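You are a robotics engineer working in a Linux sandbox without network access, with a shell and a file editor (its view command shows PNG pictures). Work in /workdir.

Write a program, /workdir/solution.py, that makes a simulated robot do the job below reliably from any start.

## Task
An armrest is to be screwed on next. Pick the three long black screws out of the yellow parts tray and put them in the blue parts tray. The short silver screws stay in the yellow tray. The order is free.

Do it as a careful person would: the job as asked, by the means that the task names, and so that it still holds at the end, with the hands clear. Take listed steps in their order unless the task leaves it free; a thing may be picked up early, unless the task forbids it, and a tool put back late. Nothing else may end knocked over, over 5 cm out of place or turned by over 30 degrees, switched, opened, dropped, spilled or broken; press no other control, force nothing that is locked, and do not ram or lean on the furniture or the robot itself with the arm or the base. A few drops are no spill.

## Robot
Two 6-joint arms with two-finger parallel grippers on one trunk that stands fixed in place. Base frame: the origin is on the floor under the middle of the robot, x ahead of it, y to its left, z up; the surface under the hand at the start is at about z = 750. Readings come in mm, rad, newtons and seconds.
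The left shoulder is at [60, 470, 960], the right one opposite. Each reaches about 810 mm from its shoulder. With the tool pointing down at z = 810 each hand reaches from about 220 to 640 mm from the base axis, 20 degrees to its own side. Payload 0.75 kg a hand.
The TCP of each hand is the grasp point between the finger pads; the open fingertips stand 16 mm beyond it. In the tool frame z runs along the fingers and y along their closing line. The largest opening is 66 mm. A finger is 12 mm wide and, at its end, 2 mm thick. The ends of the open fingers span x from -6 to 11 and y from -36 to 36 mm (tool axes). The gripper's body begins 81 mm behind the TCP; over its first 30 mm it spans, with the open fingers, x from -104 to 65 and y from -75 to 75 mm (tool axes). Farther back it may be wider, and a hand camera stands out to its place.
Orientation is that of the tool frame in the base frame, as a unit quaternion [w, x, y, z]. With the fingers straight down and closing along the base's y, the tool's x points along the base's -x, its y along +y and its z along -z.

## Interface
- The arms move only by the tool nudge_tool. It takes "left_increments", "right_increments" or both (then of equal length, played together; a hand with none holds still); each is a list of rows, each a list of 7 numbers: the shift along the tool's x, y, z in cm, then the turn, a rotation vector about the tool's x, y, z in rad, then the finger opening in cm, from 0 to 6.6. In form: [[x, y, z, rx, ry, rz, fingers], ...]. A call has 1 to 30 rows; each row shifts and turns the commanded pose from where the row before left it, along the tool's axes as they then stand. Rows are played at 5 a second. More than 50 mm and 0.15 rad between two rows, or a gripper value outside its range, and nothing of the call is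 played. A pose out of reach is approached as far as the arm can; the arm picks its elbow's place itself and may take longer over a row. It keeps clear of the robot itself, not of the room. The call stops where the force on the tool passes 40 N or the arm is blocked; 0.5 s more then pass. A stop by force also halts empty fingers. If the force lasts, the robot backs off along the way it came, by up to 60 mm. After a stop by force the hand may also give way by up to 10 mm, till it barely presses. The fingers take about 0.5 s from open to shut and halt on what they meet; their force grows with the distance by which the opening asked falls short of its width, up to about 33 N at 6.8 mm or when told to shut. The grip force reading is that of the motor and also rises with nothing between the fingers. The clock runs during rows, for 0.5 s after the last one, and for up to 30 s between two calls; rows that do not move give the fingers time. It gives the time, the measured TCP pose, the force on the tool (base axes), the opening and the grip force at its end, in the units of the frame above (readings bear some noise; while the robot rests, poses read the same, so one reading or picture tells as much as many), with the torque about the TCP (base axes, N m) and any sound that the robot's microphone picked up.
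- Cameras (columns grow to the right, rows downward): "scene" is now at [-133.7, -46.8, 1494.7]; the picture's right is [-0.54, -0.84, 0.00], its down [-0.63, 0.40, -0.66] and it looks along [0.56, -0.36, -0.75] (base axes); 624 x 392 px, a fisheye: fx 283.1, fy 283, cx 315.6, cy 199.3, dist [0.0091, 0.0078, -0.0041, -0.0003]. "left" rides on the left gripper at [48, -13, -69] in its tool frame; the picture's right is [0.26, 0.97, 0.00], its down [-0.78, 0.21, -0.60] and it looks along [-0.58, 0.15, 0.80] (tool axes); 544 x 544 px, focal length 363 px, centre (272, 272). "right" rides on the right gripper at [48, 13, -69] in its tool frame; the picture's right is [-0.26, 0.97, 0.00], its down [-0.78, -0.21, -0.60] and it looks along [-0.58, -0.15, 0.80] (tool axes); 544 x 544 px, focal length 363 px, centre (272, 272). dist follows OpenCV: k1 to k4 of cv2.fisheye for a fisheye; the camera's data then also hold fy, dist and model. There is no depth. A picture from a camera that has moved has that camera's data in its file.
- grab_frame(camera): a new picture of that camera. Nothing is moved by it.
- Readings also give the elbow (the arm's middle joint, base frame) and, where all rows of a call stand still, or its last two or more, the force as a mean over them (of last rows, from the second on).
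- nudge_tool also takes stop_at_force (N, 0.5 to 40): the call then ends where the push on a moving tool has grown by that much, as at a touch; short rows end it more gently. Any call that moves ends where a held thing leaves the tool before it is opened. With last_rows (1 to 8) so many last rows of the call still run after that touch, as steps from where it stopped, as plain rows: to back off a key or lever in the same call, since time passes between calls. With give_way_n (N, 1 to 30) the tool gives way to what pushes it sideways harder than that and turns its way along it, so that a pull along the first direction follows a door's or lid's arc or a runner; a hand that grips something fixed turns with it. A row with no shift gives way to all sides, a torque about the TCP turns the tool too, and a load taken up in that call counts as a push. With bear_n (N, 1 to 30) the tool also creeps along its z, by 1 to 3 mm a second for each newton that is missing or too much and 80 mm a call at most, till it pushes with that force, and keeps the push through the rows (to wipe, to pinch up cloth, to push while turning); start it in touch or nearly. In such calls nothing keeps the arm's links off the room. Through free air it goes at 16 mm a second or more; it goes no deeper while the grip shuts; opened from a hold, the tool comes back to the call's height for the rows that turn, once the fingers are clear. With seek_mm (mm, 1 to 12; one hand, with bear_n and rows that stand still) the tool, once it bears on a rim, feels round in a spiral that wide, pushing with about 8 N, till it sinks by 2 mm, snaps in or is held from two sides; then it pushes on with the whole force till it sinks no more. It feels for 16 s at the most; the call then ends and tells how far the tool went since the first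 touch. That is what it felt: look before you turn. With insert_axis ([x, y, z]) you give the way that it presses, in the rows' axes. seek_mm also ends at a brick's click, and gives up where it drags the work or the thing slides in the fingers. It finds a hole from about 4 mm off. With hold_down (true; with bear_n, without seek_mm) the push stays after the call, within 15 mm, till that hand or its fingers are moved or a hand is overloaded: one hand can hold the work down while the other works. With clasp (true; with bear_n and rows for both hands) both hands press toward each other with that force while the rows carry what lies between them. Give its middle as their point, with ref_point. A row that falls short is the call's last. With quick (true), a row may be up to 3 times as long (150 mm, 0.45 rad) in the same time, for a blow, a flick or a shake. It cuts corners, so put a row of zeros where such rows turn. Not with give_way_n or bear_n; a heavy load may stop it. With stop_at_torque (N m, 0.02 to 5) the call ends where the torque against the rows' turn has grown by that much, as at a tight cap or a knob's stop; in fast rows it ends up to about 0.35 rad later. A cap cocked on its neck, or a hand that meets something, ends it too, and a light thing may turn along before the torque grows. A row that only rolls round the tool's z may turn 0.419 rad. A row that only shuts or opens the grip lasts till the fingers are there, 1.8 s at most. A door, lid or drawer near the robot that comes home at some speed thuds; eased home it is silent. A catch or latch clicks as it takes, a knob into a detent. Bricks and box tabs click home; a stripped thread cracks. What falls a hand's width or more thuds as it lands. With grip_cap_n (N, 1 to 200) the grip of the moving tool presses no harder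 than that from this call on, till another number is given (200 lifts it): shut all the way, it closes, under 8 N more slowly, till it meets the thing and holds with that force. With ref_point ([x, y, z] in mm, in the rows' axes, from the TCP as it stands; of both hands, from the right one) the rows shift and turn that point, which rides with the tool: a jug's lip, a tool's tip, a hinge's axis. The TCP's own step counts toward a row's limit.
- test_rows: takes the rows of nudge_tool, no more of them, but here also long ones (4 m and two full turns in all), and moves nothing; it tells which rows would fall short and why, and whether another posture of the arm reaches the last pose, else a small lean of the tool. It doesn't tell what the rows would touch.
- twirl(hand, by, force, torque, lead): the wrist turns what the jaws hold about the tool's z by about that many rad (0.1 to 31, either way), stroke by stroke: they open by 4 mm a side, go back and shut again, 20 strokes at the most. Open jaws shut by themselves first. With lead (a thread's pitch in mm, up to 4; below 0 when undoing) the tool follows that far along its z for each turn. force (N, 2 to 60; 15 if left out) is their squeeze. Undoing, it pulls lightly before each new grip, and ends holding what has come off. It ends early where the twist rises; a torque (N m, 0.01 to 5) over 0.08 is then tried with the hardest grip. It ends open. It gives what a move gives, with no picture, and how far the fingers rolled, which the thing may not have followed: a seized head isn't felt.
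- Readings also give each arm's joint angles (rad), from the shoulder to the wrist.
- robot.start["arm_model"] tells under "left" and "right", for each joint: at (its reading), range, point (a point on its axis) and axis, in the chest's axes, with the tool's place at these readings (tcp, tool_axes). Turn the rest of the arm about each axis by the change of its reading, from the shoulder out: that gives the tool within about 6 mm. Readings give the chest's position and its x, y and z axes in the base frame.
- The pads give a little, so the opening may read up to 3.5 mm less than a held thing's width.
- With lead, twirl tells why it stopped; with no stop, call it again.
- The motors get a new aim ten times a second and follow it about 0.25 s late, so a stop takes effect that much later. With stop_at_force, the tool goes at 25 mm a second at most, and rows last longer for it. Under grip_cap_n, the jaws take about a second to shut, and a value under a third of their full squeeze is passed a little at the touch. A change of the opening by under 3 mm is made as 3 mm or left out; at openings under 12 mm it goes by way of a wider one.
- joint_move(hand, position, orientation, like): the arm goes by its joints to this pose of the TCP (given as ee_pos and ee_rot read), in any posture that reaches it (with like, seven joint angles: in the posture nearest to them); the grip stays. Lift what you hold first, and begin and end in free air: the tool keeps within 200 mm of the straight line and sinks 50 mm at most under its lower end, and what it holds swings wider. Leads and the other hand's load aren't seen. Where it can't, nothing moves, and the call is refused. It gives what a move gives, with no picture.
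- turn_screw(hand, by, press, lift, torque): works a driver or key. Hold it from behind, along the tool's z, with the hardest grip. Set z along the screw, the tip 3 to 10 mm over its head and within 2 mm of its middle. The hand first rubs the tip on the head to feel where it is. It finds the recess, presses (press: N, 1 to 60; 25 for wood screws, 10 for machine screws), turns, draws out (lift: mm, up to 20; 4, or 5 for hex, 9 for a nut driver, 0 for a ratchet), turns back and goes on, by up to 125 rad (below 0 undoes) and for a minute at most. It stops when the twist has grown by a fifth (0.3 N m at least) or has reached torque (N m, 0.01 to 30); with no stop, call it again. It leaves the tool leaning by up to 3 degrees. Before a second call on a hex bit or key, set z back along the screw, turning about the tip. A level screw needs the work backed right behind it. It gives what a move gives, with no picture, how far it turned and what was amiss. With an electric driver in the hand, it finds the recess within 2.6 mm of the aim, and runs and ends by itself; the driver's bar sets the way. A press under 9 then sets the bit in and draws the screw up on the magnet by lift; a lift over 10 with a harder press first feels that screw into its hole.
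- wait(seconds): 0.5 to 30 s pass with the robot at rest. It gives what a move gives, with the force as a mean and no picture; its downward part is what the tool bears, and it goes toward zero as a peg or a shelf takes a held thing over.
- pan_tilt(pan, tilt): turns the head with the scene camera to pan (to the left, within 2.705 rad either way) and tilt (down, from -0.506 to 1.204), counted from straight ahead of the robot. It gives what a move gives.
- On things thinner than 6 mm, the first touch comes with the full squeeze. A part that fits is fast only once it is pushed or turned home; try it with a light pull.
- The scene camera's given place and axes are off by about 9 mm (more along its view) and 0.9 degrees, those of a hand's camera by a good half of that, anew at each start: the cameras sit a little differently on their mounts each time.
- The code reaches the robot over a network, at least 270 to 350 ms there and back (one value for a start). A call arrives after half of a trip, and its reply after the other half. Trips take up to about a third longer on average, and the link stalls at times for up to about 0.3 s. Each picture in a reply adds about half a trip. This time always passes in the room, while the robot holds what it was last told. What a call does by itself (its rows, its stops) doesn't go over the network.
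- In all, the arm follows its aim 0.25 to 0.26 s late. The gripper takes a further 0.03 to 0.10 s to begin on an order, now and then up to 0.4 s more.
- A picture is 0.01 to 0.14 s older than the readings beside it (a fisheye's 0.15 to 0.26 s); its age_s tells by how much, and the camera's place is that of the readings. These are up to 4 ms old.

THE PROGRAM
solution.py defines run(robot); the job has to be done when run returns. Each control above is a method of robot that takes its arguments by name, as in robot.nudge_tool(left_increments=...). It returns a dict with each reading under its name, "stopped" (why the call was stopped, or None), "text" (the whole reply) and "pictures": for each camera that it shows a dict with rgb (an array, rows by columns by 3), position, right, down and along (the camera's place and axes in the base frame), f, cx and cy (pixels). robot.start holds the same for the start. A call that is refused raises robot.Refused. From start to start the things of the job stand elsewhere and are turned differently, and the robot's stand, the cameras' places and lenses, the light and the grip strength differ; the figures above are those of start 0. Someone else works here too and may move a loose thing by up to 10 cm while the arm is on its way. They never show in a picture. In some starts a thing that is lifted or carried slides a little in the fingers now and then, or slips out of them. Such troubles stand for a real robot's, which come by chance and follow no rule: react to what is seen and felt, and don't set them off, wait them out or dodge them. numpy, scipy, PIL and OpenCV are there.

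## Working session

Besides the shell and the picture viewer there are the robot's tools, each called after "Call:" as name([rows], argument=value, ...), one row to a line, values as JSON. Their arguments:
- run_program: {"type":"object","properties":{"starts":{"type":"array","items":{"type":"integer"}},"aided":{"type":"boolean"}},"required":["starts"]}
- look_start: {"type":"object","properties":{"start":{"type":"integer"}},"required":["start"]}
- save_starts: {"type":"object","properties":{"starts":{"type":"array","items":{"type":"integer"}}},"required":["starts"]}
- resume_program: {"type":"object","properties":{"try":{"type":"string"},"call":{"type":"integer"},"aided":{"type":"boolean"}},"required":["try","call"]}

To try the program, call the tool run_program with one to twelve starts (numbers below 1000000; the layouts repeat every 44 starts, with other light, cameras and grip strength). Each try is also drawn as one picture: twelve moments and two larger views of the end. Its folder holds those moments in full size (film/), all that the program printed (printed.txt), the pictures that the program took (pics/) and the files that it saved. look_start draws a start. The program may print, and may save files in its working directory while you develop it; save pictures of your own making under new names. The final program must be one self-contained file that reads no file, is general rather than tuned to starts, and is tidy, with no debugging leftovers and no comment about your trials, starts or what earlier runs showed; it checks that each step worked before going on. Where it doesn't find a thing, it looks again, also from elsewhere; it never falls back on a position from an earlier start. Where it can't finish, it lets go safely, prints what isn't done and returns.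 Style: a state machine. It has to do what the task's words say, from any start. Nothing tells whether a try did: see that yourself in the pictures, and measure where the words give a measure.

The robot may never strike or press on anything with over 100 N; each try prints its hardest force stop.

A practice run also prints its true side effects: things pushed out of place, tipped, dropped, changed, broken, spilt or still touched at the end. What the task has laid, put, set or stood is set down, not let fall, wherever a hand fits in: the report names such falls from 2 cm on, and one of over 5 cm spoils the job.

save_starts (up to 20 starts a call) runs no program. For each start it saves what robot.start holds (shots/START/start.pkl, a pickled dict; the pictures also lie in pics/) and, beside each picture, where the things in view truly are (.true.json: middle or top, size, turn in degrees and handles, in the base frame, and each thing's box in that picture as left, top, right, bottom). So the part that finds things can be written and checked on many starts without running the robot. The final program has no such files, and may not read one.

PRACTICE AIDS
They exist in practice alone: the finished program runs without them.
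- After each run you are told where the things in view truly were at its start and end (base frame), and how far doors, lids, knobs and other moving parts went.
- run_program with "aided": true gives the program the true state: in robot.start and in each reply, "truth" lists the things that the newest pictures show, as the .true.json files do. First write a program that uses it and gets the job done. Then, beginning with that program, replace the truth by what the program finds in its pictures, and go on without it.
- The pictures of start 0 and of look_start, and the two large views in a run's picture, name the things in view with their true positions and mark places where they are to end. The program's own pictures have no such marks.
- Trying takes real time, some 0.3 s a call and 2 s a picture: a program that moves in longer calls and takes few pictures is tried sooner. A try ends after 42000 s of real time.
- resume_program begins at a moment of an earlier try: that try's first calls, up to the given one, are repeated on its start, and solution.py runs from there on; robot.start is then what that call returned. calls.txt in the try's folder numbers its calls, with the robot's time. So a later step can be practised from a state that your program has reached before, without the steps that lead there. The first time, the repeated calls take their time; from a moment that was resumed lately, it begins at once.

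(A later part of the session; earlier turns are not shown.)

View /workdir/a.png

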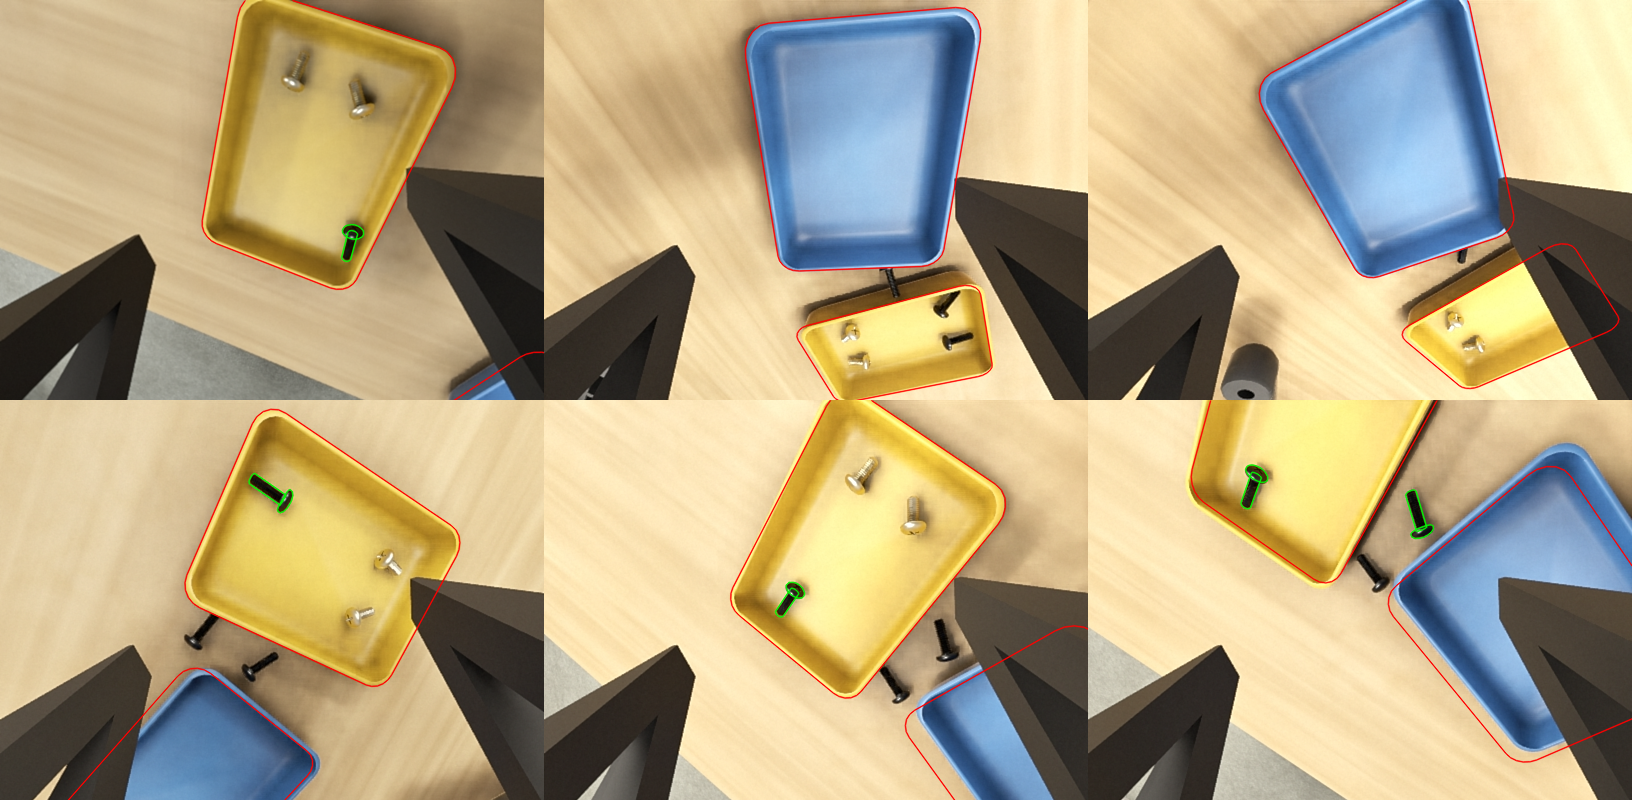

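```bash
cd /workdir && ls runs | tr '\n' ' ' | cut -c1-420; echo; for r in runs/00[1-9]*; do f=$r/dbg.txt; [ -f $f ] || f=$r/printed.txt; grep -E "(fit|spot) blue" $f | awk -v r=$r '{gsub(/[\[\]]/," "); if($3+0!=0) printf "%s%d,%d ", (n++?"":r": "), $3,$4} END{if(n)print ""}' | cut -c1-200; done
```

```text
004_start0 005_start1 005_start19 005_start33 005_start39 006_start1 006_start19 006_start33 006_start39 007_start7 008_start1 008_start10 008_start19 008_start3 008_start5 008_start9 009_start1 009_start10 009_start3 009_start5 010_start1 010_start10 010_start3 010_start5 011_start0 011_start11 011_start12 011_start13 011_start14 011_start15 011_start16 011_start17 011_start2 011_start4 011_start6 011_start8 012_sta

runs/009_start1: 403,-81 388,-85 393,-84 393,-87 392,-91 395,-80 388,-84 388,-83 388,-84 403,-81 389,-83 390,-81 392,-83 392,-84 395,-81 391,-84 403,-81 392,-83 398,-81 395,-80 394,-80 392,-84 392,-84
runs/009_start10: 466,-33 473,-5 476,-11 475,-11 475,-11 474,-8 474,-8 471,-11 475,-10 
runs/009_start3: 424,-189 423,-180 426,-183 422,-180 423,-180 422,-180 422,-180 422,-180 424,-181 427,-178 426,-181 424,-180 424,-189 423,-180 426,-179 424,-179 425,-180 425,-180 426,-181 
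runs/009_start5: 409,-90 410,-87 409,-92 406,-92 409,-89 409,-89 409,-91 410,-87 411,-87 410,-88 410,-88 410,-85 408,-86 
```

```bash
cd /workdir && ls && cat mk.sh && wc -l src/*.py && cat src/a_head.py src/e_job.py
```

```text
a.png
b.png
c.png
drift.py
dump.py
e1.py
e2.py
e3.py
e4.py
ed.py
ends.py
gs.sh
lib0.py
m0.png
m12.png
m24.png
m36.png
mk.sh
mont.py
o1.txt
o2.txt
pics
reach.py
rp.py
runs
sc.py
shots
solution.py
src
src_v1
start0
sv.py
t1.py
t10.py
t11.py
t12.py
t13.py
t14.py
t15.py
t16.py
t17.py
t18.py
t2.py
t3.py
t4.py
t5.py
t6.py
t7.py
t8.py
t9.py
tp.py
tp2.py
tr.py
tv.py
tv2.py
tv3.py
zoom.py
#!/bin/sh
cd /workdir
cat src/a_head.py src/b_vision.py src/c_arm.py src/d_plan.py src/e_job.py > solution.py
[ "$1" = final ] || cat src/z_dev.py >> solution.py
python -c "import ast;ast.parse(open('solution.py').read())" && wc -l solution.py
  159 src/a_head.py
  415 src/b_vision.py
  237 src/c_arm.py
  226 src/d_plan.py
  362 src/e_job.py
  113 src/z_dev.py
 1512 total
"""Move the three long black screws from the yellow parts tray to the blue one.

The scene camera finds the two trays roughly. Everything finer comes from a hand camera, which is
calibrated on its own fingertips; the rim of a tray in the same picture tells how far the hand
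truly lies from its reading. Where no one hand reaches both a screw and the blue tray, the screw
is laid on the bench for the other hand. Lengths are in mm and angles in rad, in the base frame
unless a name or comment says otherwise.
"""
from dataclasses import dataclass, replace
from enum import Enum, auto

import cv2
import numpy as np
from scipy.ndimage import map_coordinates
from scipy.optimize import least_squares
from scipy.spatial.transform import Rotation

# ---------------------------------------------------------------- the things and the hand

SCREWS_WANTED = 3
BENCH = 750.0
RIM = BENCH + 26.0
TRAY_FLOOR = BENCH + 4.0
TRAY_HALF = np.array([65.0, 50.0])
TRAY_CORNER = 12.0
TRAY_WALL = (6.2, 3.5)             # how far inside the outline the wall ends, at the floor and the rim

SCREW_TILT = np.radians(10)        # a lying screw rests on its tip and the edge of its head
SHANK_HEIGHT = 4.7                 # of the middle of the shank over what the screw lies on
SHANK_PROFILE = [(-10.0, 2.3), (-9.3, 2.9), (10.0, 2.9)]           # (along the axis, radius)
HEAD_PROFILE = [(10.0, 5.6), (10.8, 6.3), (12.0, 6.1), (13.2, 4.7), (14.0, 2.4)]

TIP = np.array([3.5, 0.0, 16.0])   # the point between the fingertips, from the TCP in tool axes
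UP = np.array([0.0, 0.0, 1.0])
FINGERS_DOWN = np.diag([-1.0, 1.0, -1.0])
WIDE_OPEN = 66.0
RELEASE_OPEN = 18.0
ON_SHANK, ON_HEAD = 6.0, 12.0


def turn(vector):
    return Rotation.from_rotvec(vector).as_matrix()


def turn_between(first, second):
    """The rotation vector, in the axes of `first`, that takes `first` to `second`."""
    return Rotation.from_matrix(first.T @ second).as_rotvec()


def length(vectors):
    return np.linalg.norm(vectors, axis=-1)


def unit(vectors):
    return vectors / np.maximum(length(vectors)[..., None], 1e-9)


def wrapped(angle):
    return (angle + np.pi) % (2 * np.pi) - np.pi


def placed(points, x, y, yaw, z):
    """Points given in a thing's own frame, once it stands at x, y, z and is turned by yaw."""
    cos, sin = np.cos(yaw), np.sin(yaw)
    return points @ np.array([[cos, sin, 0], [-sin, cos, 0], [0, 0, 1]]) + [x, y, z]


def level_grid(middle, half_size, step, z):
    """A square of points at height z; x runs along its columns and y along its rows."""
    offsets = np.arange(-half_size, half_size + step / 2, step)
    x, y = np.meshgrid(middle[0] + offsets, middle[1] + offsets)
    return np.stack([x, y, np.full_like(x, z, dtype=float)], axis=-1)


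def finger(side, opening, heights):
    """Corners of one finger's cross sections so far back from its end (from TIP, tool axes)."""
    return np.array([[x, side * (opening / 2 + y), -h] for h in heights
                     for x in (5.0 + 0.2 * h, -4.9 - 0.36 * h) for y in (0.1 * h, 1.7 + 0.445 * h)])


def fingers(opening, heights):
    return np.vstack([finger(side, opening, heights) for side in (-1, 1)])


def finger_root(side, opening):
    """Corners of the block that a finger stands on (from TIP, tool axes)."""
    return np.array([[x, side * (opening / 2 + y), -h] for y in (6, 38)
                     for x, h in [(15, 51), (19, 58), (20, 70), (-30, 70)]])


def screw_part(profile):
    """Surface points of a turned part of a lying screw whose head points along +x."""
    around = np.linspace(0, 2 * np.pi, 16, endpoint=False)
    points = np.array([[u, r * np.cos(a), r * np.sin(a)] for u, r in profile for a in around])
    return points @ turn([0, -SCREW_TILT, 0]).T + SHANK_HEIGHT * UP


SCREW_PARTS = [screw_part(SHANK_PROFILE), screw_part(HEAD_PROFILE)]
SCREW_SURFACE = screw_part([(u, 2.9) for u in range(-10, 10, 2)] + HEAD_PROFILE)
SCREW_AXIS = np.array([np.cos(SCREW_TILT), 0.0, np.sin(SCREW_TILT)])
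SCREW_ENDS = np.outer([-9.0, 11.0], SCREW_AXIS) + SHANK_HEIGHT * UP
SCREW_END_RADII = np.array([3.0, 6.5])
TRAY_TOP = np.array([[*(np.multiply(corner, TRAY_HALF - TRAY_CORNER)
                        + TRAY_CORNER * np.array([np.cos(a), np.sin(a)])), RIM - BENCH]
                     for k, corner in enumerate([(1, 1), (-1, 1), (-1, -1), (1, -1)])
                     for a in np.linspace(k, k + 1, 6) * np.pi / 2])
TRAY_BODY = np.vstack([TRAY_TOP, TRAY_TOP * [1, 1, 0]])


@dataclass
class Tray:
    colour: str
    xy: np.ndarray
    yaw: float

    def outside_by(self, points):
        """The level distance of points from the tray's outline, below zero inside it."""
        cos, sin = np.cos(self.yaw), np.sin(self.yaw)
        local = (points[..., :2] - self.xy) @ np.array([[cos, -sin], [sin, cos]])
        beyond = np.abs(local) - (TRAY_HALF - TRAY_CORNER)
        return length(np.maximum(beyond, 0)) + np.minimum(beyond.max(axis=-1), 0) - TRAY_CORNER

    def mouth(self, margin):
        """The inner edge of the rim, drawn in by a margin."""
        inset = (TRAY_WALL[1] + margin) / TRAY_HALF
        return placed(TRAY_TOP * np.append(1 - inset, 1), *self.xy, self.yaw, BENCH)

    def holds(self, point):
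        return bool(self.outside_by(point) < 0)


@dataclass(eq=False)
class Screw:
    xy: np.ndarray      # the middle of the shank
    yaw: float          # from the tip towards the head
    floor: float        # the height of what it lies on

    def placed(self, points):
        return placed(points, *self.xy, self.yaw, self.floor)

    def carried(self, before, after):
        """Where the screw is once the tray that it lies in has gone from one place to another."""
        turned = after.yaw - before.yaw
        xy = placed(np.append(self.xy - before.xy, 0), *after.xy, turned, 0)[:2]
        return replace(self, xy=xy, yaw=self.yaw + turned)


def floor_under(point, trays):
    return TRAY_FLOOR if any(tray.holds(point) for tray in trays) else BENCH


class Setback(Exception):
    """A step did not work out as planned."""


class Slipped(Setback):
    """The screw has left the fingers."""


# ---------------------------------------------------------------- the job

HEAD_POSES = [(0.0, 0.95), (0.35, 0.85), (-0.35, 0.85), (0.0, 1.15), (0.0, 0.7)]
CARRY_HEIGHT = RIM + 19.0   # of the lowest point: over the rims, yet a slip is only a short fall
HELD_OPENING = (2.5, 15.0)  # what the fingers read on a shank, at the least, and on a head, at most
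TYPICAL_HOLD = np.array([[-10.0, 0.0, -3.0], [10.0, 0.0, -6.5]])
MOST_SETBACKS, MOST_STEPS = 24, 200


class State(Enum):
    LOCATE = auto()         # find both trays with the scene camera
    COUNT = auto()          # count the screws in the blue tray
    SEEK = auto()           # find the next screw and choose the hand for it
    SEARCH = auto()         # look over the bench for a screw that is in neither tray
    APPROACH = auto()       # steer the fingers down around the screw
    GRASP = auto()          # shut them and lift
    CARRY = auto()          # take the screw over the blue tray
    RELAY = auto()          # take it over a spot on the bench that both hands reach
    SET_DOWN = auto()       # lower it, let go and draw back
    CONFIRM = auto()        # see that the yellow tray holds no more black screws
    FINISH = auto()


def relay_cost(screw):
    """What a detour by the bench is worth in the planner's costs; more if the screw lay there."""
    return 7.0 if screw.floor > BENCH else 20.0


class Job:
    def __init__(self, robot):
        self.robot = robot
        self.arms = [Arm(robot, hand) for hand in ("left", "right")]
        self.arm = self.arms[0]     # the one over the bench; the other is parked
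        self.witness = None         # the arm that has last seen the blue tray
        self.scene = None
        self.trays = {}
        self.delivered = []         # the black screws in the blue tray
        self.silver = []            # the silver ones in the yellow tray
        self.loose = []             # where screws were laid down or lost on the way
        self.tried = []             # the tool orientations of the tries since the last good grasp
        self.blocked = []           # where the held screw has not reached the floor
        self.screw = self.plan = self.held = None
        self.setbacks = 0
        self.done = False

    def run(self):
        state = State.LOCATE
        for _ in range(MOST_STEPS):
            if state is State.FINISH:
                break
            try:
                state = getattr(self, state.name.lower())()
            except (Setback, self.robot.Refused) as setback:
                state = self.recover(setback)
        self.finish()

    def recover(self, setback):
        print(f"Setback: {setback}.")
        self.setbacks += 1
        if isinstance(setback, Slipped):
            self.loose.append(self.arm.tip[:2])
        if self.setbacks > MOST_SETBACKS:
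            return State.FINISH
        if self.arm.holding:
            return State.CARRY if len(self.blocked) < 3 else State.RELAY
        return State.COUNT if len(self.trays) == 2 and self.setbacks % 4 else State.LOCATE

    # ------------------------------------------------------------ looking

    def note_tray(self, tray):
        if tray.colour == "blue":
            self.delivered = [screw.carried(self.trays["blue"], tray) for screw in self.delivered]
        self.trays[tray.colour] = tray

    def look_from_head(self):
        for pan, tilt in HEAD_POSES:
            self.robot.pan_tilt(pan=pan, tilt=tilt)
            yield SceneView(self.robot.grab_frame(camera="scene")["pictures"]["scene"])

    def look_down(self, place, arms, shunned):
        """A view from above of a place, by the best of these arms; None if it is out of reach."""
        plans = {arm: plan_survey(arm, place, shunned) for arm in arms}
        costs = {arm: plan.cost + 6 * (arm is not self.arm) for arm, plan in plans.items() if plan}
        if not costs:
            return None
        arm = min(costs, key=costs.get)
        if arm is not self.arm:
            self.arm.park()
            self.arm = arm
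        arm.rise(RIM + 45)
        arm.move(plans[arm].tip, plans[arm].rot, WIDE_OPEN)
        return arm.look()

    def tray_views(self, colour, arms):
        """Views of a whole tray, each from another side, corrected by its rim."""
        shunned = []
        for _ in range(4):
            last = self.trays[colour]
            view = self.look_down(last.xy, arms, shunned)
            if view is None:
                return
            fit = fit_tray(view, last)
            if fit is None:
                rough, share = spot_tray(view, colour, last.xy, 210, last)
                if share > 0.15:
                    self.note_tray(rough)
                    fit = fit_tray(view, rough)
            if length(self.trays[colour].xy - last.xy) < 45:
                shunned.append(self.arm.rot)
                if fit:
                    self.note_tray(fit[0])
                    view.fault = fit[1]
                    self.arm.take_bearings(view.fault)
                    yield view

    def screws_in(self, colour, expected, arms):
        """The black screws in a tray. Where they are not as many as expected, it looks again."""
        most = None
        for look, view in enumerate(self.tray_views(colour, arms)):
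            tray = self.trays[colour]
            view.keep_to(tray.mouth(0.5))
            screws = [screw for screw in find_black_screws(view, [tray], tray.xy, 85)
                      if tray.holds(screw.xy)]
            if colour == "blue":
                self.witness = self.arm
            else:
                self.silver = find_silver_screws(view, tray, screws)
            if len(screws) == expected or most is not None and len(screws) >= len(most) and look:
                return screws
            most = screws if most is None else most
        if most is None:
            self.trays.pop(colour)
            raise Setback(f"the {colour} tray is not where it was")
        return most

    def strays_near(self, place, arms, looks=2):
        """The black screws on the bench around a place."""
        shunned = []
        for _ in range(looks):
            view = self.look_down(place, arms, shunned)
            if view is None:
                break
            shunned.append(self.arm.rot)
            for last in [tray for tray in self.trays.values() if tray.outside_by(place) < 60]:
                tray, share = spot_tray(view, last.colour, last.xy, 210, last)
                if share > 0.2:
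                    self.note_tray(tray)
            screws = [screw for screw in find_black_screws(view, self.trays.values(), place, 130)
                      if on_bench(view, screw)]
            if screws:
                return screws
        return []

    def next_screws(self, arms):
        """The screws to choose from: those on the bench first, else those in the yellow tray."""
        screws, missing = [], max(SCREWS_WANTED - len(self.delivered), 1)
        if any(plan_survey(arm, self.trays["yellow"].xy) for arm in arms):
            screws = self.screws_in("yellow", max(missing - len(self.loose), 0), arms)
        while self.loose:
            strays = self.strays_near(self.loose[-1], arms) if len(screws) < missing else []
            if strays:
                return strays
            self.loose.pop()
        return screws

    def follow_screw(self):
        """Look at the chosen screw and keep the plan on it. Returns whether it showed."""
        last, yellow = self.screw, self.trays["yellow"]
        screw = track_screw(self.arm.look(), last, self.trays.values())
        if screw is None:
            return False
        self.screw, self.plan = screw, self.plan.following(last, screw)
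        if yellow.holds(last.xy):
            self.note_tray(replace(yellow, xy=yellow.xy + screw.xy - last.xy))
        return True

    # ------------------------------------------------------------ the states

    def locate(self):
        for arm in self.arms:
            arm.park()
        self.trays, self.delivered = {}, []
        for self.scene in self.look_from_head():
            for colour in ("yellow", "blue"):
                tray, share = spot_tray(self.scene, colour, [520, 0], 420)
                if share > 0.55:
                    self.trays[colour] = tray
            if len(self.trays) == 2:
                return State.COUNT
        raise Setback("the scene camera does not show both trays")

    def count(self):
        self.delivered = self.screws_in("blue", len(self.delivered), self.arms)
        return State.CONFIRM if len(self.delivered) >= SCREWS_WANTED else State.SEEK

    def confirm(self):
        self.done = not self.screws_in("yellow", 0, self.arms)
        return State.FINISH if self.done else State.SEEK

    def seek(self):
        screws = self.next_screws(self.arms)
        if not screws:
            return State.SEARCH
        options = {arm: self.best_grasp(arm, screws) for arm in self.arms}
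        # The hands disagree by centimetres, so each works only from what its own camera has seen.
        informed = self.arm is self.witness
        for _ in range(3):
            arm = min(options, key=lambda arm: options[arm][0] + 2.0 * (arm is not self.arm))
            if informed and arm is self.arm:
                break
            if plan_survey(arm, self.trays["blue"].xy):
                self.delivered = self.screws_in("blue", len(self.delivered), [arm])
            options[arm], informed = self.best_grasp(arm, self.next_screws([arm])), True
        _, self.screw, self.plan = options[self.arm]
        if self.plan is None:
            self.setbacks += MOST_SETBACKS // 4
            raise Setback("no screw is within reach")
        return State.APPROACH

    def best_grasp(self, arm, screws):
        """The cost of the easiest screw for an arm, with that screw and the plan for it."""
        trays, best = list(self.trays.values()), (2 * WORST_COST, None, None)
        onward = plan_set_down(arm, TYPICAL_HOLD, spots_in(self.trays["blue"]), trays, [])
        for screw in screws:
            others = [other for other in screws + self.silver if other is not screw]
            plan = plan_grasp(arm, screw, trays, others, self.tried)
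            if plan:
                cost = plan.cost + min(onward.cost if onward else np.inf, relay_cost(screw))
                best = min(best, (cost, screw, plan), key=lambda option: option[0])
        return best

    def search(self):
        yellow, blue = self.trays["yellow"].xy, self.trays["blue"].xy
        around = [110 * np.array([np.cos(way), np.sin(way)]) for way in np.arange(6) * np.pi / 3]
        for place in [(yellow + blue) / 2, *(yellow + around), *(blue + around)]:
            screws = self.strays_near(place, self.arms, looks=1)
            if screws:
                self.loose += [screw.xy for screw in screws]
                return State.SEEK
        self.setbacks += MOST_SETBACKS // 3
        raise Setback("a black screw is nowhere to be seen")

    def approach(self):
        arm, over_rim = self.arm, RIM - self.screw.floor
        self.tried.append(self.plan.rot)
        clear = finger_gap(self.plan.tip[None], self.plan.rot[None], self.plan.opening,
                           self.trays.values(), self.screw.xy)[0] > 5
        arm.move(self.plan.raised(over_rim + 42), self.plan.rot, self.plan.opening)
        self.hover(over_rim + 16)
        for leeway in (4.0, 4.5, 6.0):
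            self.hover(14)
            early = arm.touch_down(self.plan.tip, self.plan.rot)
            if clear or early < 0:
                arm.note_touch(early)
            if self.follow_screw() and self.off_plan() < leeway and early < 7:
                return State.GRASP
            arm.rise(self.screw.floor + 26)
        raise Setback("the fingers do not reach down to the screw")

    def hover(self, height):
        self.arm.move(self.plan.raised(height), self.plan.rot, pace=20.0)
        if not self.follow_screw():
            raise Setback("the screw is not where it was")

    def off_plan(self):
        """How far the fingers stand beside their place; sideways it counts more if they slant."""
        along, across, _ = np.abs((self.plan.tip - self.arm.tip) @ self.arm.rot)
        return max(along, across, 3.2 * across * abs(self.arm.rot[2, 1]))

    def grasp(self):
        arm = self.arm
        tip, rot, ends = arm.tip, arm.rot, self.screw.placed(SCREW_ENDS)
        width = ON_HEAD if beside_pads((ends[1] - tip) @ rot) < 0 else ON_SHANK
        sway = max(arm.opening - width, 0) / 2 * np.clip(-rot[2, 1] / 0.08, -1, 1)
        arm.grip(0.0, sway)
        if not HELD_OPENING[0] < arm.opening < HELD_OPENING[1]:
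            arm.grip(self.plan.opening, -sway)
            raise Setback("the fingers shut on no screw")
        centred = tip + (ends.mean(axis=0) - tip) @ rot[:, 1] * rot[:, 1]
        self.held = (ends - grounded(centred, rot, arm.opening, self.screw.floor)) @ rot * [1, 0, 1]
        arm.holding, self.tried, self.blocked = True, [], []
        if self.screw.floor == BENCH and self.loose:
            self.loose.pop()
        return State.CARRY

    def carry(self):
        arm = self.arm
        arm.rise(CARRY_HEIGHT + 8)
        for _ in range(4):
            last = self.trays["blue"]
            self.plan = plan_set_down(arm, self.held, spots_in(last), list(self.trays.values()),
                                      self.delivered + self.blocked)
            if self.plan is None or self.plan.cost > relay_cost(self.screw) + 4:
                break
            arm.move(self.plan.raised(CARRY_HEIGHT - TRAY_FLOOR), self.plan.rot, pace=25.0)
            tray, share = spot_tray(arm.look(), "blue", last.xy, 210, last)
            if share < 0.15:
                self.find_blue_again()
            elif length(tray.xy - last.xy) + 40 * abs(tray.yaw - last.yaw) > 13:
                self.note_tray(tray)
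            else:
                return State.SET_DOWN
        return State.RELAY

    def find_blue_again(self):
        for scene in self.look_from_head():
            tray, share = spot_tray(scene, "blue", self.trays["blue"].xy, 240, self.trays["blue"])
            if share > 0.4:
                self.note_tray(tray)
                return

    def relay(self):
        arm, trays = self.arm, list(self.trays.values())
        spot = handover_spot(self.scene, self.arms, trays)
        self.plan = None if spot is None else plan_set_down(arm, self.held, spot[None], trays, [])
        if self.plan is None:
            raise Setback("there is no place to lay the screw for the other hand")
        arm.rise(CARRY_HEIGHT + 8)
        arm.move(self.plan.raised(CARRY_HEIGHT - BENCH), self.plan.rot, pace=25.0)
        return State.SET_DOWN

    def set_down(self):
        arm, plan = self.arm, self.plan
        laid = Screw((plan.tip + plan.rot @ self.held.mean(axis=0))[:2], 0.0, TRAY_FLOOR)
        arm.move(plan.raised(14), plan.rot, pace=15.0)
        if arm.touch_down(plan.tip + UP, plan.rot) > 11:
            self.blocked.append(laid)
            raise Setback("the screw does not reach the floor")
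        self.let_go()
        if self.trays["blue"].holds(laid.xy):
            self.delivered.append(laid)
        else:
            self.loose.append(laid.xy)
        return State.COUNT

    def let_go(self):
        arm = self.arm
        arm.holding = False
        arm.grip(max(RELEASE_OPEN - 4, arm.opening + 7))
        if arm.opening < RELEASE_OPEN - 7:
            raise Setback("the fingers did not open")
        arm.rise(RIM + 45)

    def lay_down_here(self):
        arm = self.arm
        if arm.holding:
            arm.touch_down(np.append(arm.tip[:2], floor_under(arm.tip, self.trays.values()) + 3), arm.rot)
            self.let_go()

    def finish(self):
        for step in [self.lay_down_here] + [arm.park for arm in self.arms]:
            try:
                step()
            except (Setback, self.robot.Refused) as setback:
                print(f"Setback: {setback}.")
        if not self.done:
            print(f"Not done: {len(self.delivered)} of the {SCREWS_WANTED} black screws are known "
                  "to be in the blue tray.")


def run(robot):
    Job(robot).run()
```

```bash
cd /workdir && cat src/c_arm.py src/d_plan.py
```

```text
# ---------------------------------------------------------------- moving

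# What friction lets each joint differ from its aim by, from the waist to the wrist's roll. A joint
# that turns forward sits at the first figure and one that turns back at the second. The shoulder
# turns back to lift the arm, and then lags the more the farther out the wrist is.
LAG_FORWARD = np.array([-0.003, -0.002, -0.007, -0.004, -0.004, -0.004])
LAG_BACK = np.array([0.003, 0.0, 0.007, 0.004, 0.004, 0.004])
LIFTING_LAG = 8e-5          # for each mm of that distance
SHOULDER = np.eye(6)[1]
ROW_SHIFT, ROW_TURN, ROWS_PER_CALL = 45.0, 0.14, 30
PRESS = 5.0                 # how far under a floor the fingertips aim, so that they rest on it
GIVE = 1.5                  # and how far the reading then follows them under it


class Chain:
    """The links of an arm: waist, shoulder, elbow, and a wrist that rolls, bends and rolls."""

    def __init__(self, start, hand):
        model = start["arm_model"][hand]
        shoulder, elbow, wrist = np.array(model["point"])[[1, 3, 5]]
        self.shoulder = shoulder + start["chest position"]
        self.upper_arm, self.forearm = length(elbow - shoulder), length(wrist - elbow)
        self.hand = TIP + [0, 0, length(model["tcp"] - wrist)]
        self.lowest_shoulder = (np.arccos(unit(elbow - shoulder)[2])
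                                + model["range"][1][1] - model["at"][1])

    def stretch(self, tip, rot):
        """The distance from the shoulder to the wrist."""
        return length(tip - rot @ self.hand - self.shoulder)

    def lever(self, joints):
        """The level distance from the shoulder to the wrist."""
        return self.upper_arm * np.sin(joints[1]) + self.forearm * np.sin(joints[1] + joints[2])

    def pose(self, joints):
        waist, shoulder, elbow = joints[:3]
        upper, fore = (Rotation.from_euler("ZY", [waist, angle]).as_matrix()
                       for angle in (shoulder, shoulder + elbow))
        rot = fore @ Rotation.from_euler("ZYZ", joints[3:]).as_matrix()
        wrist = self.shoulder + upper[:, 2] * self.upper_arm + fore[:, 2] * self.forearm
        return wrist + rot @ self.hand, rot

    def joints(self, tip, rot):
        """The joint angles for one pose or many; out of reach, for the nearest to it."""
        a, b = self.upper_arm, self.forearm
        wrist = tip - rot @ self.hand - self.shoulder
        span = np.clip(length(wrist), 100, a + b - 5)
        waist = np.arctan2(wrist[..., 1], wrist[..., 0])
        shoulder = (np.arctan2(length(wrist[..., :2]), wrist[..., 2])
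                    - np.arccos((a * a + span * span - b * b) / (2 * a * span)))
        elbow = np.arccos((span * span - a * a - b * b) / (2 * a * b))
        fore = Rotation.from_euler("ZY", np.stack([waist, shoulder + elbow], axis=-1)).as_matrix()
        m = np.swapaxes(fore, -1, -2) @ rot
        return np.stack([waist, shoulder, elbow, np.arctan2(m[..., 1, 2], m[..., 0, 2]),
                         np.arccos(np.clip(m[..., 2, 2], -1, 1)),
                         np.arctan2(m[..., 2, 1], -m[..., 2, 0])], axis=-1)


class Arm:
    """One arm with its camera. `tip` and `rot` are where it truly is, as far as that is known."""

    def __init__(self, robot, hand):
        self.robot, self.hand = robot, hand
        self.chain = Chain(robot.start, hand)
        self.fault, self.height_bias = np.zeros(3), 0.0
        self.read(robot.start)
        self.aim, self.lag = (self.read_tip, self.read_rot), np.zeros(6)
        self.asked_opening, self.holding = WIDE_OPEN, False
        centre, axes = camera_pose(robot.start["pictures"][hand])
        self.camera_axes = self.read_rot.T @ axes
        self.stated_place = self.camera_place = (centre - self.read_tip) @ self.read_rot
        self.calibrated, self.wood = False, None

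    def read(self, reply):
        w, x, y, z = reply[f"{self.hand}_ee_rot"]
        self.read_rot = Rotation.from_quat([x, y, z, w]).as_matrix()
        self.read_tip = reply[f"{self.hand}_ee_pos"] + self.read_rot @ TIP
        self.opening = reply[f"{self.hand}_grip_width"]

    @property
    def tip(self):
        return self.read_tip + self.fault[2] * UP

    @property
    def rot(self):
        return turn([*self.fault[:2], 0]) @ self.read_rot

    def as_read(self, tips, rots):
        """What the arm reads when it truly is at one pose or many."""
        return tips - self.fault[2] * UP, turn([*self.fault[:2], 0]).T @ rots

    def look(self):
        picture = self.robot.grab_frame(camera=self.hand)["pictures"][self.hand]
        centre, axes = camera_pose(picture)
        self.read_rot = axes @ self.camera_axes.T
        self.read_tip = centre - self.read_rot @ self.stated_place
        view = HandView(picture, self)
        if not self.calibrated and not self.holding:
            place = find_camera_place(view)
            if place is not None:
                self.camera_place, self.calibrated = place, True
                view.mount(place)
        if self.wood is None:
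            self.wood = view.wood = view.measure_wood()
        return view

    def take_bearings(self, fault):
        """Adopt the fault that a tray's rim has shown, less what touches have shown to be wrong."""
        self.fault = fault - self.height_bias * UP

    def note_touch(self, early):
        """Learn from a touch on a clear floor that came so many mm earlier than foreseen."""
        change = np.clip(early - np.clip(early, -1.5, 1.5), -7, 7)
        self.height_bias += change
        self.fault = self.fault - change * UP

    def move(self, tip, rot, opening=None, pace=40.0, press=0.0):
        """Take the fingertips along a straight line, at about `pace` mm a row.

        With `press` the shoulder then aims so many mm lower, so that they come to rest on what is
        there. Friction can read as a force that stops a call, so a stopped move is tried again.
        """
        if opening is not None:
            self.asked_opening = opening
        for _ in range(2 if tip[2] < min(self.tip[2] - 5, RIM + 15) else 5):
            aims, lag = self.path(*self.as_read(tip, rot), pace)
            if press:
                joints = self.chain.joints(*aims[-1])
                lower = SHOULDER * press / length((tip - self.chain.shoulder)[:2])
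                aims, lag = aims + [self.chain.pose(joints + lower)] * 2, lag - lower
            if self.play(aims):
                self.lag = lag
                if not press:
                    self.correct_aim()
                return
            if self.holding:
                self.grip(0.0)
        raise Setback(f"the {self.hand} arm was stopped")

    def touch_down(self, tip, rot):
        """Lower the fingers until they rest on something. Returns how much higher than `tip` that is."""
        for depth in (0.0, 4.0, 8.0):
            self.move(tip - depth * UP, rot, pace=8.0, press=PRESS)
            early = self.tip[2] - tip[2] + GIVE
            if early > GIVE + 1.7 - PRESS - depth:
                break
        return early

    def grip(self, opening, sway=0.0):
        """Open or shut the fingers in steps.

        A finger that slides on a light tray takes it along. So the wrist can swing the fingertips by
        up to `sway` mm along their closing line, in step with that finger, which then stays put.
        """
        self.asked_opening = opening
        for sway in (sway, 0.0, 0.0):
            count = int(abs(opening - self.opening) / 3.2) + 1
            steps = [*np.linspace(self.opening, opening, count).clip(0, WIDE_OPEN)[1:], opening, opening]
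            (tip, rot), hand = self.aim, self.chain.hand
            shifts = np.sign(sway) * np.minimum(np.abs(self.opening - np.array(steps)) / 2 + 1, abs(sway))
            swung = [rot @ turn([-shift / hand[2], 0, 0]) for shift in shifts]
            if self.play([(tip + (now - rot) @ hand, now) for now in swung], steps):
                return
        raise Setback(f"the {self.hand} fingers were stopped")

    def path(self, tip, rot, pace):
        """The aims that lead the reading to a pose despite friction, and the joints' lag there."""
        chain, lag = self.chain, self.lag
        first, last = chain.joints(self.read_tip, self.read_rot), chain.joints(tip, rot)
        rows = max(length(tip - self.read_tip) / pace, np.abs(last - first).max() / 0.16)
        aims, before, lifting = [], first, max(LIFTING_LAG, lag[1] / chain.lever(first))
        for part in (1 - np.cos(np.linspace(0, np.pi, int(1.3 * rows) + 4)[1:])) / 2:
            joints = chain.joints(self.read_tip + part * (tip - self.read_tip),
                                  chain.pose(first + part * (last - first))[1])
            lag = np.clip(lag - 12 * (joints - before), LAG_FORWARD,
                          LAG_BACK + SHOULDER * lifting * chain.lever(joints))
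            aims.append(chain.pose(joints - lag))
            before = joints
        return aims + aims[-1:], lag

    def play(self, aims, openings=None):
        """Send the aim through these poses. Returns whether all rows were played."""
        rows, openings = [], openings or [self.asked_opening] * len(aims)
        for (tip, rot), (next_tip, next_rot), opening in zip([self.aim] + aims, aims, openings):
            shift = next_tip - next_rot @ TIP - tip + rot @ TIP
            twist = turn_between(rot, next_rot)
            count = int(max(length(shift) / ROW_SHIFT, length(twist) / ROW_TURN)) + 1
            rows += [[*(shift @ rot @ turn(twist * k / count) / count / 10).tolist(),
                      *(twist / count).tolist(), opening / 10] for k in range(count)]
        whole = True
        for call in np.array_split(np.array(rows), -(-len(rows) // ROWS_PER_CALL)):
            reply = self.robot.nudge_tool(**{f"{self.hand}_increments": call.tolist()})
            self.read(reply)
            whole = not reply["stopped"] and "out of reach" not in reply["text"]
            if not whole:
                break
        if whole:
            self.aim = aims[-1]
        else:
            self.aim, self.lag = (self.read_tip, self.read_rot), np.zeros(6)
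        if self.holding and self.opening < 1.0:
            self.holding = False
            raise Slipped("the screw slipped out of the fingers")
        return whole

    def correct_aim(self):
        """Rows only change the aim, so keep the record of it in step with where the arm rests.

        The lag is steady only where the shoulder has been sinking; elsewhere just gross errors count,
        and the rest is put down to the shoulder's friction.
        """
        joints = self.chain.joints(self.read_tip, self.read_rot)
        tip, rot = self.chain.pose(joints - self.lag)
        error = tip - self.aim[0]
        if self.lag[1] == LAG_FORWARD[1] or length(error) > 12:
            self.aim = (self.aim[0] + 0.7 * error,
                        self.aim[1] @ turn(0.7 * turn_between(self.aim[1], rot)))
        else:
            self.lag[1] = joints[1] - self.chain.joints(*self.aim)[1]

    def rise(self, height):
        """Lift the fingertips straight up to a height, without bending the elbow."""
        for _ in range(3):
            if self.tip[2] > height - 3:
                break
            tip = np.append(self.tip[:2], height)
            outward = unit((tip - self.chain.shoulder) * [1, 1, 0])
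            bend = self.chain.stretch(self.tip, self.rot) - self.chain.stretch(tip, self.rot)
            self.move(tip + (bend + 0.5) * outward, self.rot, pace=20.0)

    def park(self):
        place = np.array([330.0, 400.0 * np.sign(self.chain.shoulder[1]), 1005.0])
        if length(self.tip - place) > 30:
            self.rise(RIM + 60)
            self.move(place, FINGERS_DOWN, WIDE_OPEN)


# ---------------------------------------------------------------- planning

# The lowest corners of the hand's body: its camera, its rail and its bracket (from TIP, tool axes).
HAND_BODY = np.array([[x, side * y, z] for side in (-1, 1) for x, y, z in
                      [(57, 30, -85), (15, 75, -97), (-25, 75, -97), (-107, 25, -106)]], float)
SURVEY_RAY = np.array([-np.sin(0.35), 0.0, np.cos(0.35)])     # clear of the fingers, tool axes
SURVEY_DISTANCE = 220.0
GRIP_PLACES = (-3.0, 0.0, 7.5, 10.5)      # along a screw's axis: two on the shank, two at the head
GRASP_OPENINGS = (13.0, 16.0, 19.0, 23.0)
WORST_COST = 30.0


@dataclass
class Plan:
    tip: np.ndarray
    rot: np.ndarray
    opening: float
    cost: float

    def raised(self, height):
        """The place so much higher, back along the fingers' line."""
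        return self.tip + height * self.rot[:, 2] / self.rot[2, 2]

    def following(self, before, after):
        """The same pose with respect to a screw that is now seen at another place."""
        turned = wrapped(after.yaw - before.yaw)
        tip = placed(self.tip - [*before.xy, 0], *after.xy, turned, 0)
        return replace(self, tip=tip, rot=turn(turned * UP) @ self.rot)


def hand_turns(arm, point, heading, sideways):
    """Tool orientations of all headings, upright or leaning outward and up to `sideways` off that."""
    outward = np.arctan2(*(point[:2] - arm.chain.shoulder[:2])[::-1])
    leans = [np.zeros(3)] + [lean * np.array([np.sin(way), -np.cos(way), 0])
                             for way in outward + np.arange(-sideways, sideways + 0.1, np.pi / 9)
                             for lean in np.radians(np.arange(4, 45, 4))]
    headings = turn(np.outer(heading + np.arange(36) * np.pi / 18, UP)) @ FINGERS_DOWN
    return (turn(leans)[:, None] @ headings).reshape(-1, 3, 3)


def carried_points(points, tips, rots):
    """Points of the hand (from TIP, tool axes) for each of many poses."""
    return tips[:, None] + points @ np.swapaxes(rots, 1, 2)


def excess(value, limit, scale):
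    return (np.maximum(value - limit, 0) / scale) ** 2


def posture_cost(arm, tips, rots):
    """How hard poses are on the arm: stretched out, leaning, or near the end of the wrist's roll."""
    read = arm.as_read(tips, rots)
    stretch, joints = arm.chain.stretch(*read), arm.chain.joints(*read)
    spare, roll = arm.chain.lowest_shoulder - joints[:, 1], np.abs(joints[:, 5])
    cost = (excess(stretch, 550, 25) + excess(stretch, 580, 8) + excess(-spare, -0.07, 0.03)
            + excess(np.arccos(-rots[:, 2, 2].clip(-1, 1)), 0, 0.5) + excess(roll, 1.6, 1.5))
    return np.where((stretch < 596) & (spare > 0.025) & (roll < 2.85), cost, np.inf)


def wall_gap(points, trays, target):
    """The room between points and the walls of the trays, for a hand that works at `target`."""
    gap, above = np.inf, points[..., 2] - RIM
    for tray in trays:
        level = tray.outside_by(points)
        if tray.holds(target):
            level = -level - np.interp(points[..., 2], (TRAY_FLOOR, RIM), TRAY_WALL)
        gap = np.minimum(gap, np.where(above > 0, np.hypot(np.maximum(level, 0), above), level))
    return gap


def finger_gap(tips, rots, opening, trays, target):
    edges = fingers(opening, [0, *np.arange(12, 42, 1.5), *range(42, 72, 3)])
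    return wall_gap(carried_points(edges, tips, rots), trays, target).min(axis=1)


def crowding_cost(tips, rots, opening, trays, screws, target, ease):
    """How much nearer than `ease` the open fingers come to walls and screws; likewise the body."""
    gap = finger_gap(tips, rots, opening, trays, target)
    cost = np.where(gap > -0.5, excess(-gap, -ease, 0.4 * ease), np.inf)
    ends = carried_points(fingers(opening, (0, 6, 12)), tips, rots)
    for screw in screws:
        gaps = length(ends[:, :, None] - screw.placed(SCREW_ENDS)) - SCREW_END_RADII
        cost += excess(-gaps.min(axis=(1, 2)), -ease, 0.5 * ease)
    body = carried_points(HAND_BODY, tips, rots)
    room = body[..., 2] - BENCH
    for tray in trays:
        room = np.minimum(room, np.maximum(tray.outside_by(body) - 15, body[..., 2] - RIM))
    return cost + excess(-room.min(axis=1), -18, 4)


def cheapest(tips, rots, opening, cost, further_cost, best=None):
    """The best pose, or None. `further_cost` is slow, so it is asked only while it can matter."""
    order = np.argsort(cost)
    for batch in np.array_split(order, len(order) // 300 + 1):
        limit = best.cost if best else WORST_COST
        if cost[batch[0]] >= limit:
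            break
        total = cost[batch] + further_cost(tips[batch], rots[batch], opening)
        if total.min() < limit:
            best = Plan(tips[batch[total.argmin()]], rots[batch[total.argmin()]], opening, total.min())
    return best


def roll_cost(arm, tips, rots):
    """How far the wrist has to roll from where it is."""
    now = arm.chain.joints(arm.tip, arm.rot)[5]
    return 0.1 * np.abs(arm.chain.joints(tips, rots)[:, 5] - now)


def plan_survey(arm, point, shunned=()):
    """A pose whose camera looks steeply down on a point, not from the `shunned` orientations."""
    rots = hand_turns(arm, point, 0.0, 0.0)
    rays = rots @ SURVEY_RAY
    tips = [*point[:2], TRAY_FLOOR] - SURVEY_DISTANCE * rays - rots @ arm.camera_place
    cost = (posture_cost(arm, tips, rots) + excess(np.arccos(-rays[:, 2].clip(-1, 1)), 0.15, 0.25)
            + roll_cost(arm, tips, rots))
    for rot in shunned:
        cost += 8 * np.maximum(rots[:, :, 0] @ rot[:, 0], 0) ** 2
    return cheapest(tips, rots, WIDE_OPEN, cost, lambda tips, *_: excess(-tips[:, 2], -RIM - 70, 10))


def grounded(tips, rots, opening, floor):
    """One pose or many, moved along the fingers' line until the lower one's end is on the floor."""
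    drop = 5.0 * np.abs(rots[..., 2, 0]) + (opening / 2 + 1.7) * np.abs(rots[..., 2, 1])
    return tips + ((floor + drop - tips[..., 2]) / rots[..., 2, 2])[..., None] * rots[..., 2]


def beside_pads(points):
    """How far points (from TIP, tool axes) lie outside the width of the fingers."""
    x, back = points[..., 0], -points[..., 2]
    return np.maximum(x - 5.0 - 0.2 * back, -4.9 - 0.36 * back - x)


def plan_grasp(arm, screw, trays, others, shunned=()):
    """A pose with the shank or the head between the open fingers and their ends on the floor."""
    turns = hand_turns(arm, screw.xy, screw.yaw, np.pi)
    along = turn(screw.yaw * UP) @ SCREW_AXIS
    turns = turns[np.abs(turns[:, :, 1] @ along) < 0.65]
    grips = screw.placed(SHANK_HEIGHT * UP + np.outer(GRIP_PLACES, SCREW_AXIS))
    tips, rots = np.repeat(grips, len(turns), axis=0), np.tile(turns, (len(grips), 1, 1))
    tips = grounded(tips, rots, ON_SHANK, screw.floor)

    def from_hand(points):
        return (screw.placed(points) - tips[:, None]) @ rots

    surface = from_hand(SCREW_SURFACE)
    between = beside_pads(surface) < 2.5
    low = np.where(between, surface[..., 1], np.inf).min(axis=1)
    high = np.where(between, surface[..., 1], -np.inf).max(axis=1)
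    tips += (low + high)[:, None] / 2 * rots[:, :, 1]
    head = from_hand(SCREW_ENDS[1:])[:, 0]
    on_head = beside_pads(head) < 0
    tips = grounded(tips, rots, np.where(on_head, ON_HEAD, ON_SHANK), screw.floor)
    axis = from_hand(np.linspace(*SCREW_ENDS, 11))
    depths = np.where(beside_pads(axis) < 0, -axis[..., 2], 0)
    depth = np.where(on_head, depths[:, -1] - 0.7, depths.max(axis=1))
    cost = (excess(np.abs(rots[:, :, 1] @ along), 0, 0.3) + excess(np.abs(rots[:, 2, 1]), 0, 0.4)
            + np.where(depth > 1.5, excess(-depth, -4.2, 0.9), np.inf) + 0.5 * on_head
            + excess(-np.abs(beside_pads(head)), -3.5, 2) + excess(np.abs(head[:, 0]), 11, 4))
    for rot in shunned:
        cost += 3 * np.exp(np.einsum("nij,ij->n", rots, rot) * 6 - 18)

    def further_cost(tips, rots, opening):
        ends = screw.placed(SCREW_ENDS)
        rays = unit(carried_points(arm.camera_place[None], tips, rots) - ends)
        at_rim = ends + rays * (RIM - 0.1 - ends[:, 2:]) / np.maximum(rays[..., 2:], 0.1)
        hidden = wall_gap(at_rim, trays, screw.xy) < [0, 3]
        return (crowding_cost(tips, rots, opening, trays, others, screw.xy, 6.0)
                + hidden @ [2, 8] + 12 * hidden.all(axis=1)
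                + excess(np.arccos(rays[:, 0, 2].clip(-1, 1)), 0.5, 0.4))

    best, slope = None, rots[:, 2, 1] / -rots[:, 2, 2]
    for opening in GRASP_OPENINGS:
        # The upper one of two slanting fingers would pass over a screw that is far from the lower one.
        room = (opening - high + low) / 2
        shift = np.maximum(room - np.maximum(2.2 / (np.abs(slope) + 0.01), 2.5), 0)
        resting = grounded(tips + (shift * np.sign(slope))[:, None] * rots[:, :, 1], rots, opening,
                           screw.floor)
        caught = depth - ((tips - resting) * rots[:, :, 2]).sum(axis=1)
        fit = (excess(shift - room, -5, 2.1) + excess(-shift - room, -5, 2.1) + 0.1 * room
               + excess(-caught, -1.8, 0.8))
        total = cost + np.where(room > 0.8, fit, np.inf) + posture_cost(arm, resting, rots)
        best = cheapest(resting, rots, opening, total, further_cost, best)
    return best


def plan_set_down(arm, held, spots, trays, others):
    """A pose that lays a screw with its ends at `held` (from TIP, tool axes) on one of the spots."""
    turns = hand_turns(arm, spots[0], 0.0, np.pi / 9)
    heights = (turns @ held.T)[:, 2] - SCREW_END_RADII
    lowest = np.minimum(heights.min(axis=1), (turns @ fingers(ON_SHANK, [0]).T)[:, 2].min(axis=1))
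    fall = (heights - lowest[:, None]).mean(axis=1)
    offsets = np.column_stack([-(turns @ held.mean(axis=0))[:, :2], -lowest])
    tips, rots = (spots[:, None] + offsets).reshape(-1, 3), np.tile(turns, (len(spots), 1, 1))
    cost = (posture_cost(arm, tips, rots) + roll_cost(arm, tips, rots)
            + np.tile(excess(fall, 0, 4), len(spots)) + excess(np.abs(rots[:, 2, 1]), 0, 0.5))

    def further_cost(tips, rots, opening):
        ends = carried_points(held, tips, rots)
        gap = (wall_gap(ends, trays, spots[0]) - SCREW_END_RADII).min(axis=1)
        cost = crowding_cost(tips, rots, opening, trays, others, spots[0], 13.0) + excess(-gap, -14, 5)
        for screw in others:
            apart = length(ends[:, :, None] - screw.placed(SCREW_ENDS)).min(axis=(1, 2))
            cost += excess(-apart, -25, 7)
        return cost

    return cheapest(tips, rots, RELEASE_OPEN, cost, further_cost)


def handover_spot(scene, arms, trays):
    """A place on the bare bench, well clear of its edges and the trays, that both hands reach."""
    step = 5.0
    grid = level_grid(np.mean([tray.xy for tray in trays], axis=0), 260, step, BENCH)
    bare = np.pad(cv2.medianBlur(scene.bare(grid).astype(np.uint8), 5), 1)
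    room = step * cv2.distanceTransform(bare, cv2.DIST_L2, 5)[1:-1, 1:-1]
    room = np.min([room] + [tray.outside_by(grid) for tray in trays], axis=0)
    reach = np.max([length(grid[..., :2] - arm.chain.shoulder[:2]) for arm in arms], axis=0)
    cost = np.where(room > 30, excess(reach, 570, 50) + excess(-room, -105, 18), np.inf)
    return grid.reshape(-1, 3)[cost.argmin()] if np.isfinite(cost.min()) else None


def spots_in(tray):
    spots = np.array([[x, y, 0] for x in (0, -19, 19, -38, 38) for y in (0, -20, 20)], float)
    return placed(spots, *tray.xy, tray.yaw, TRAY_FLOOR)
```

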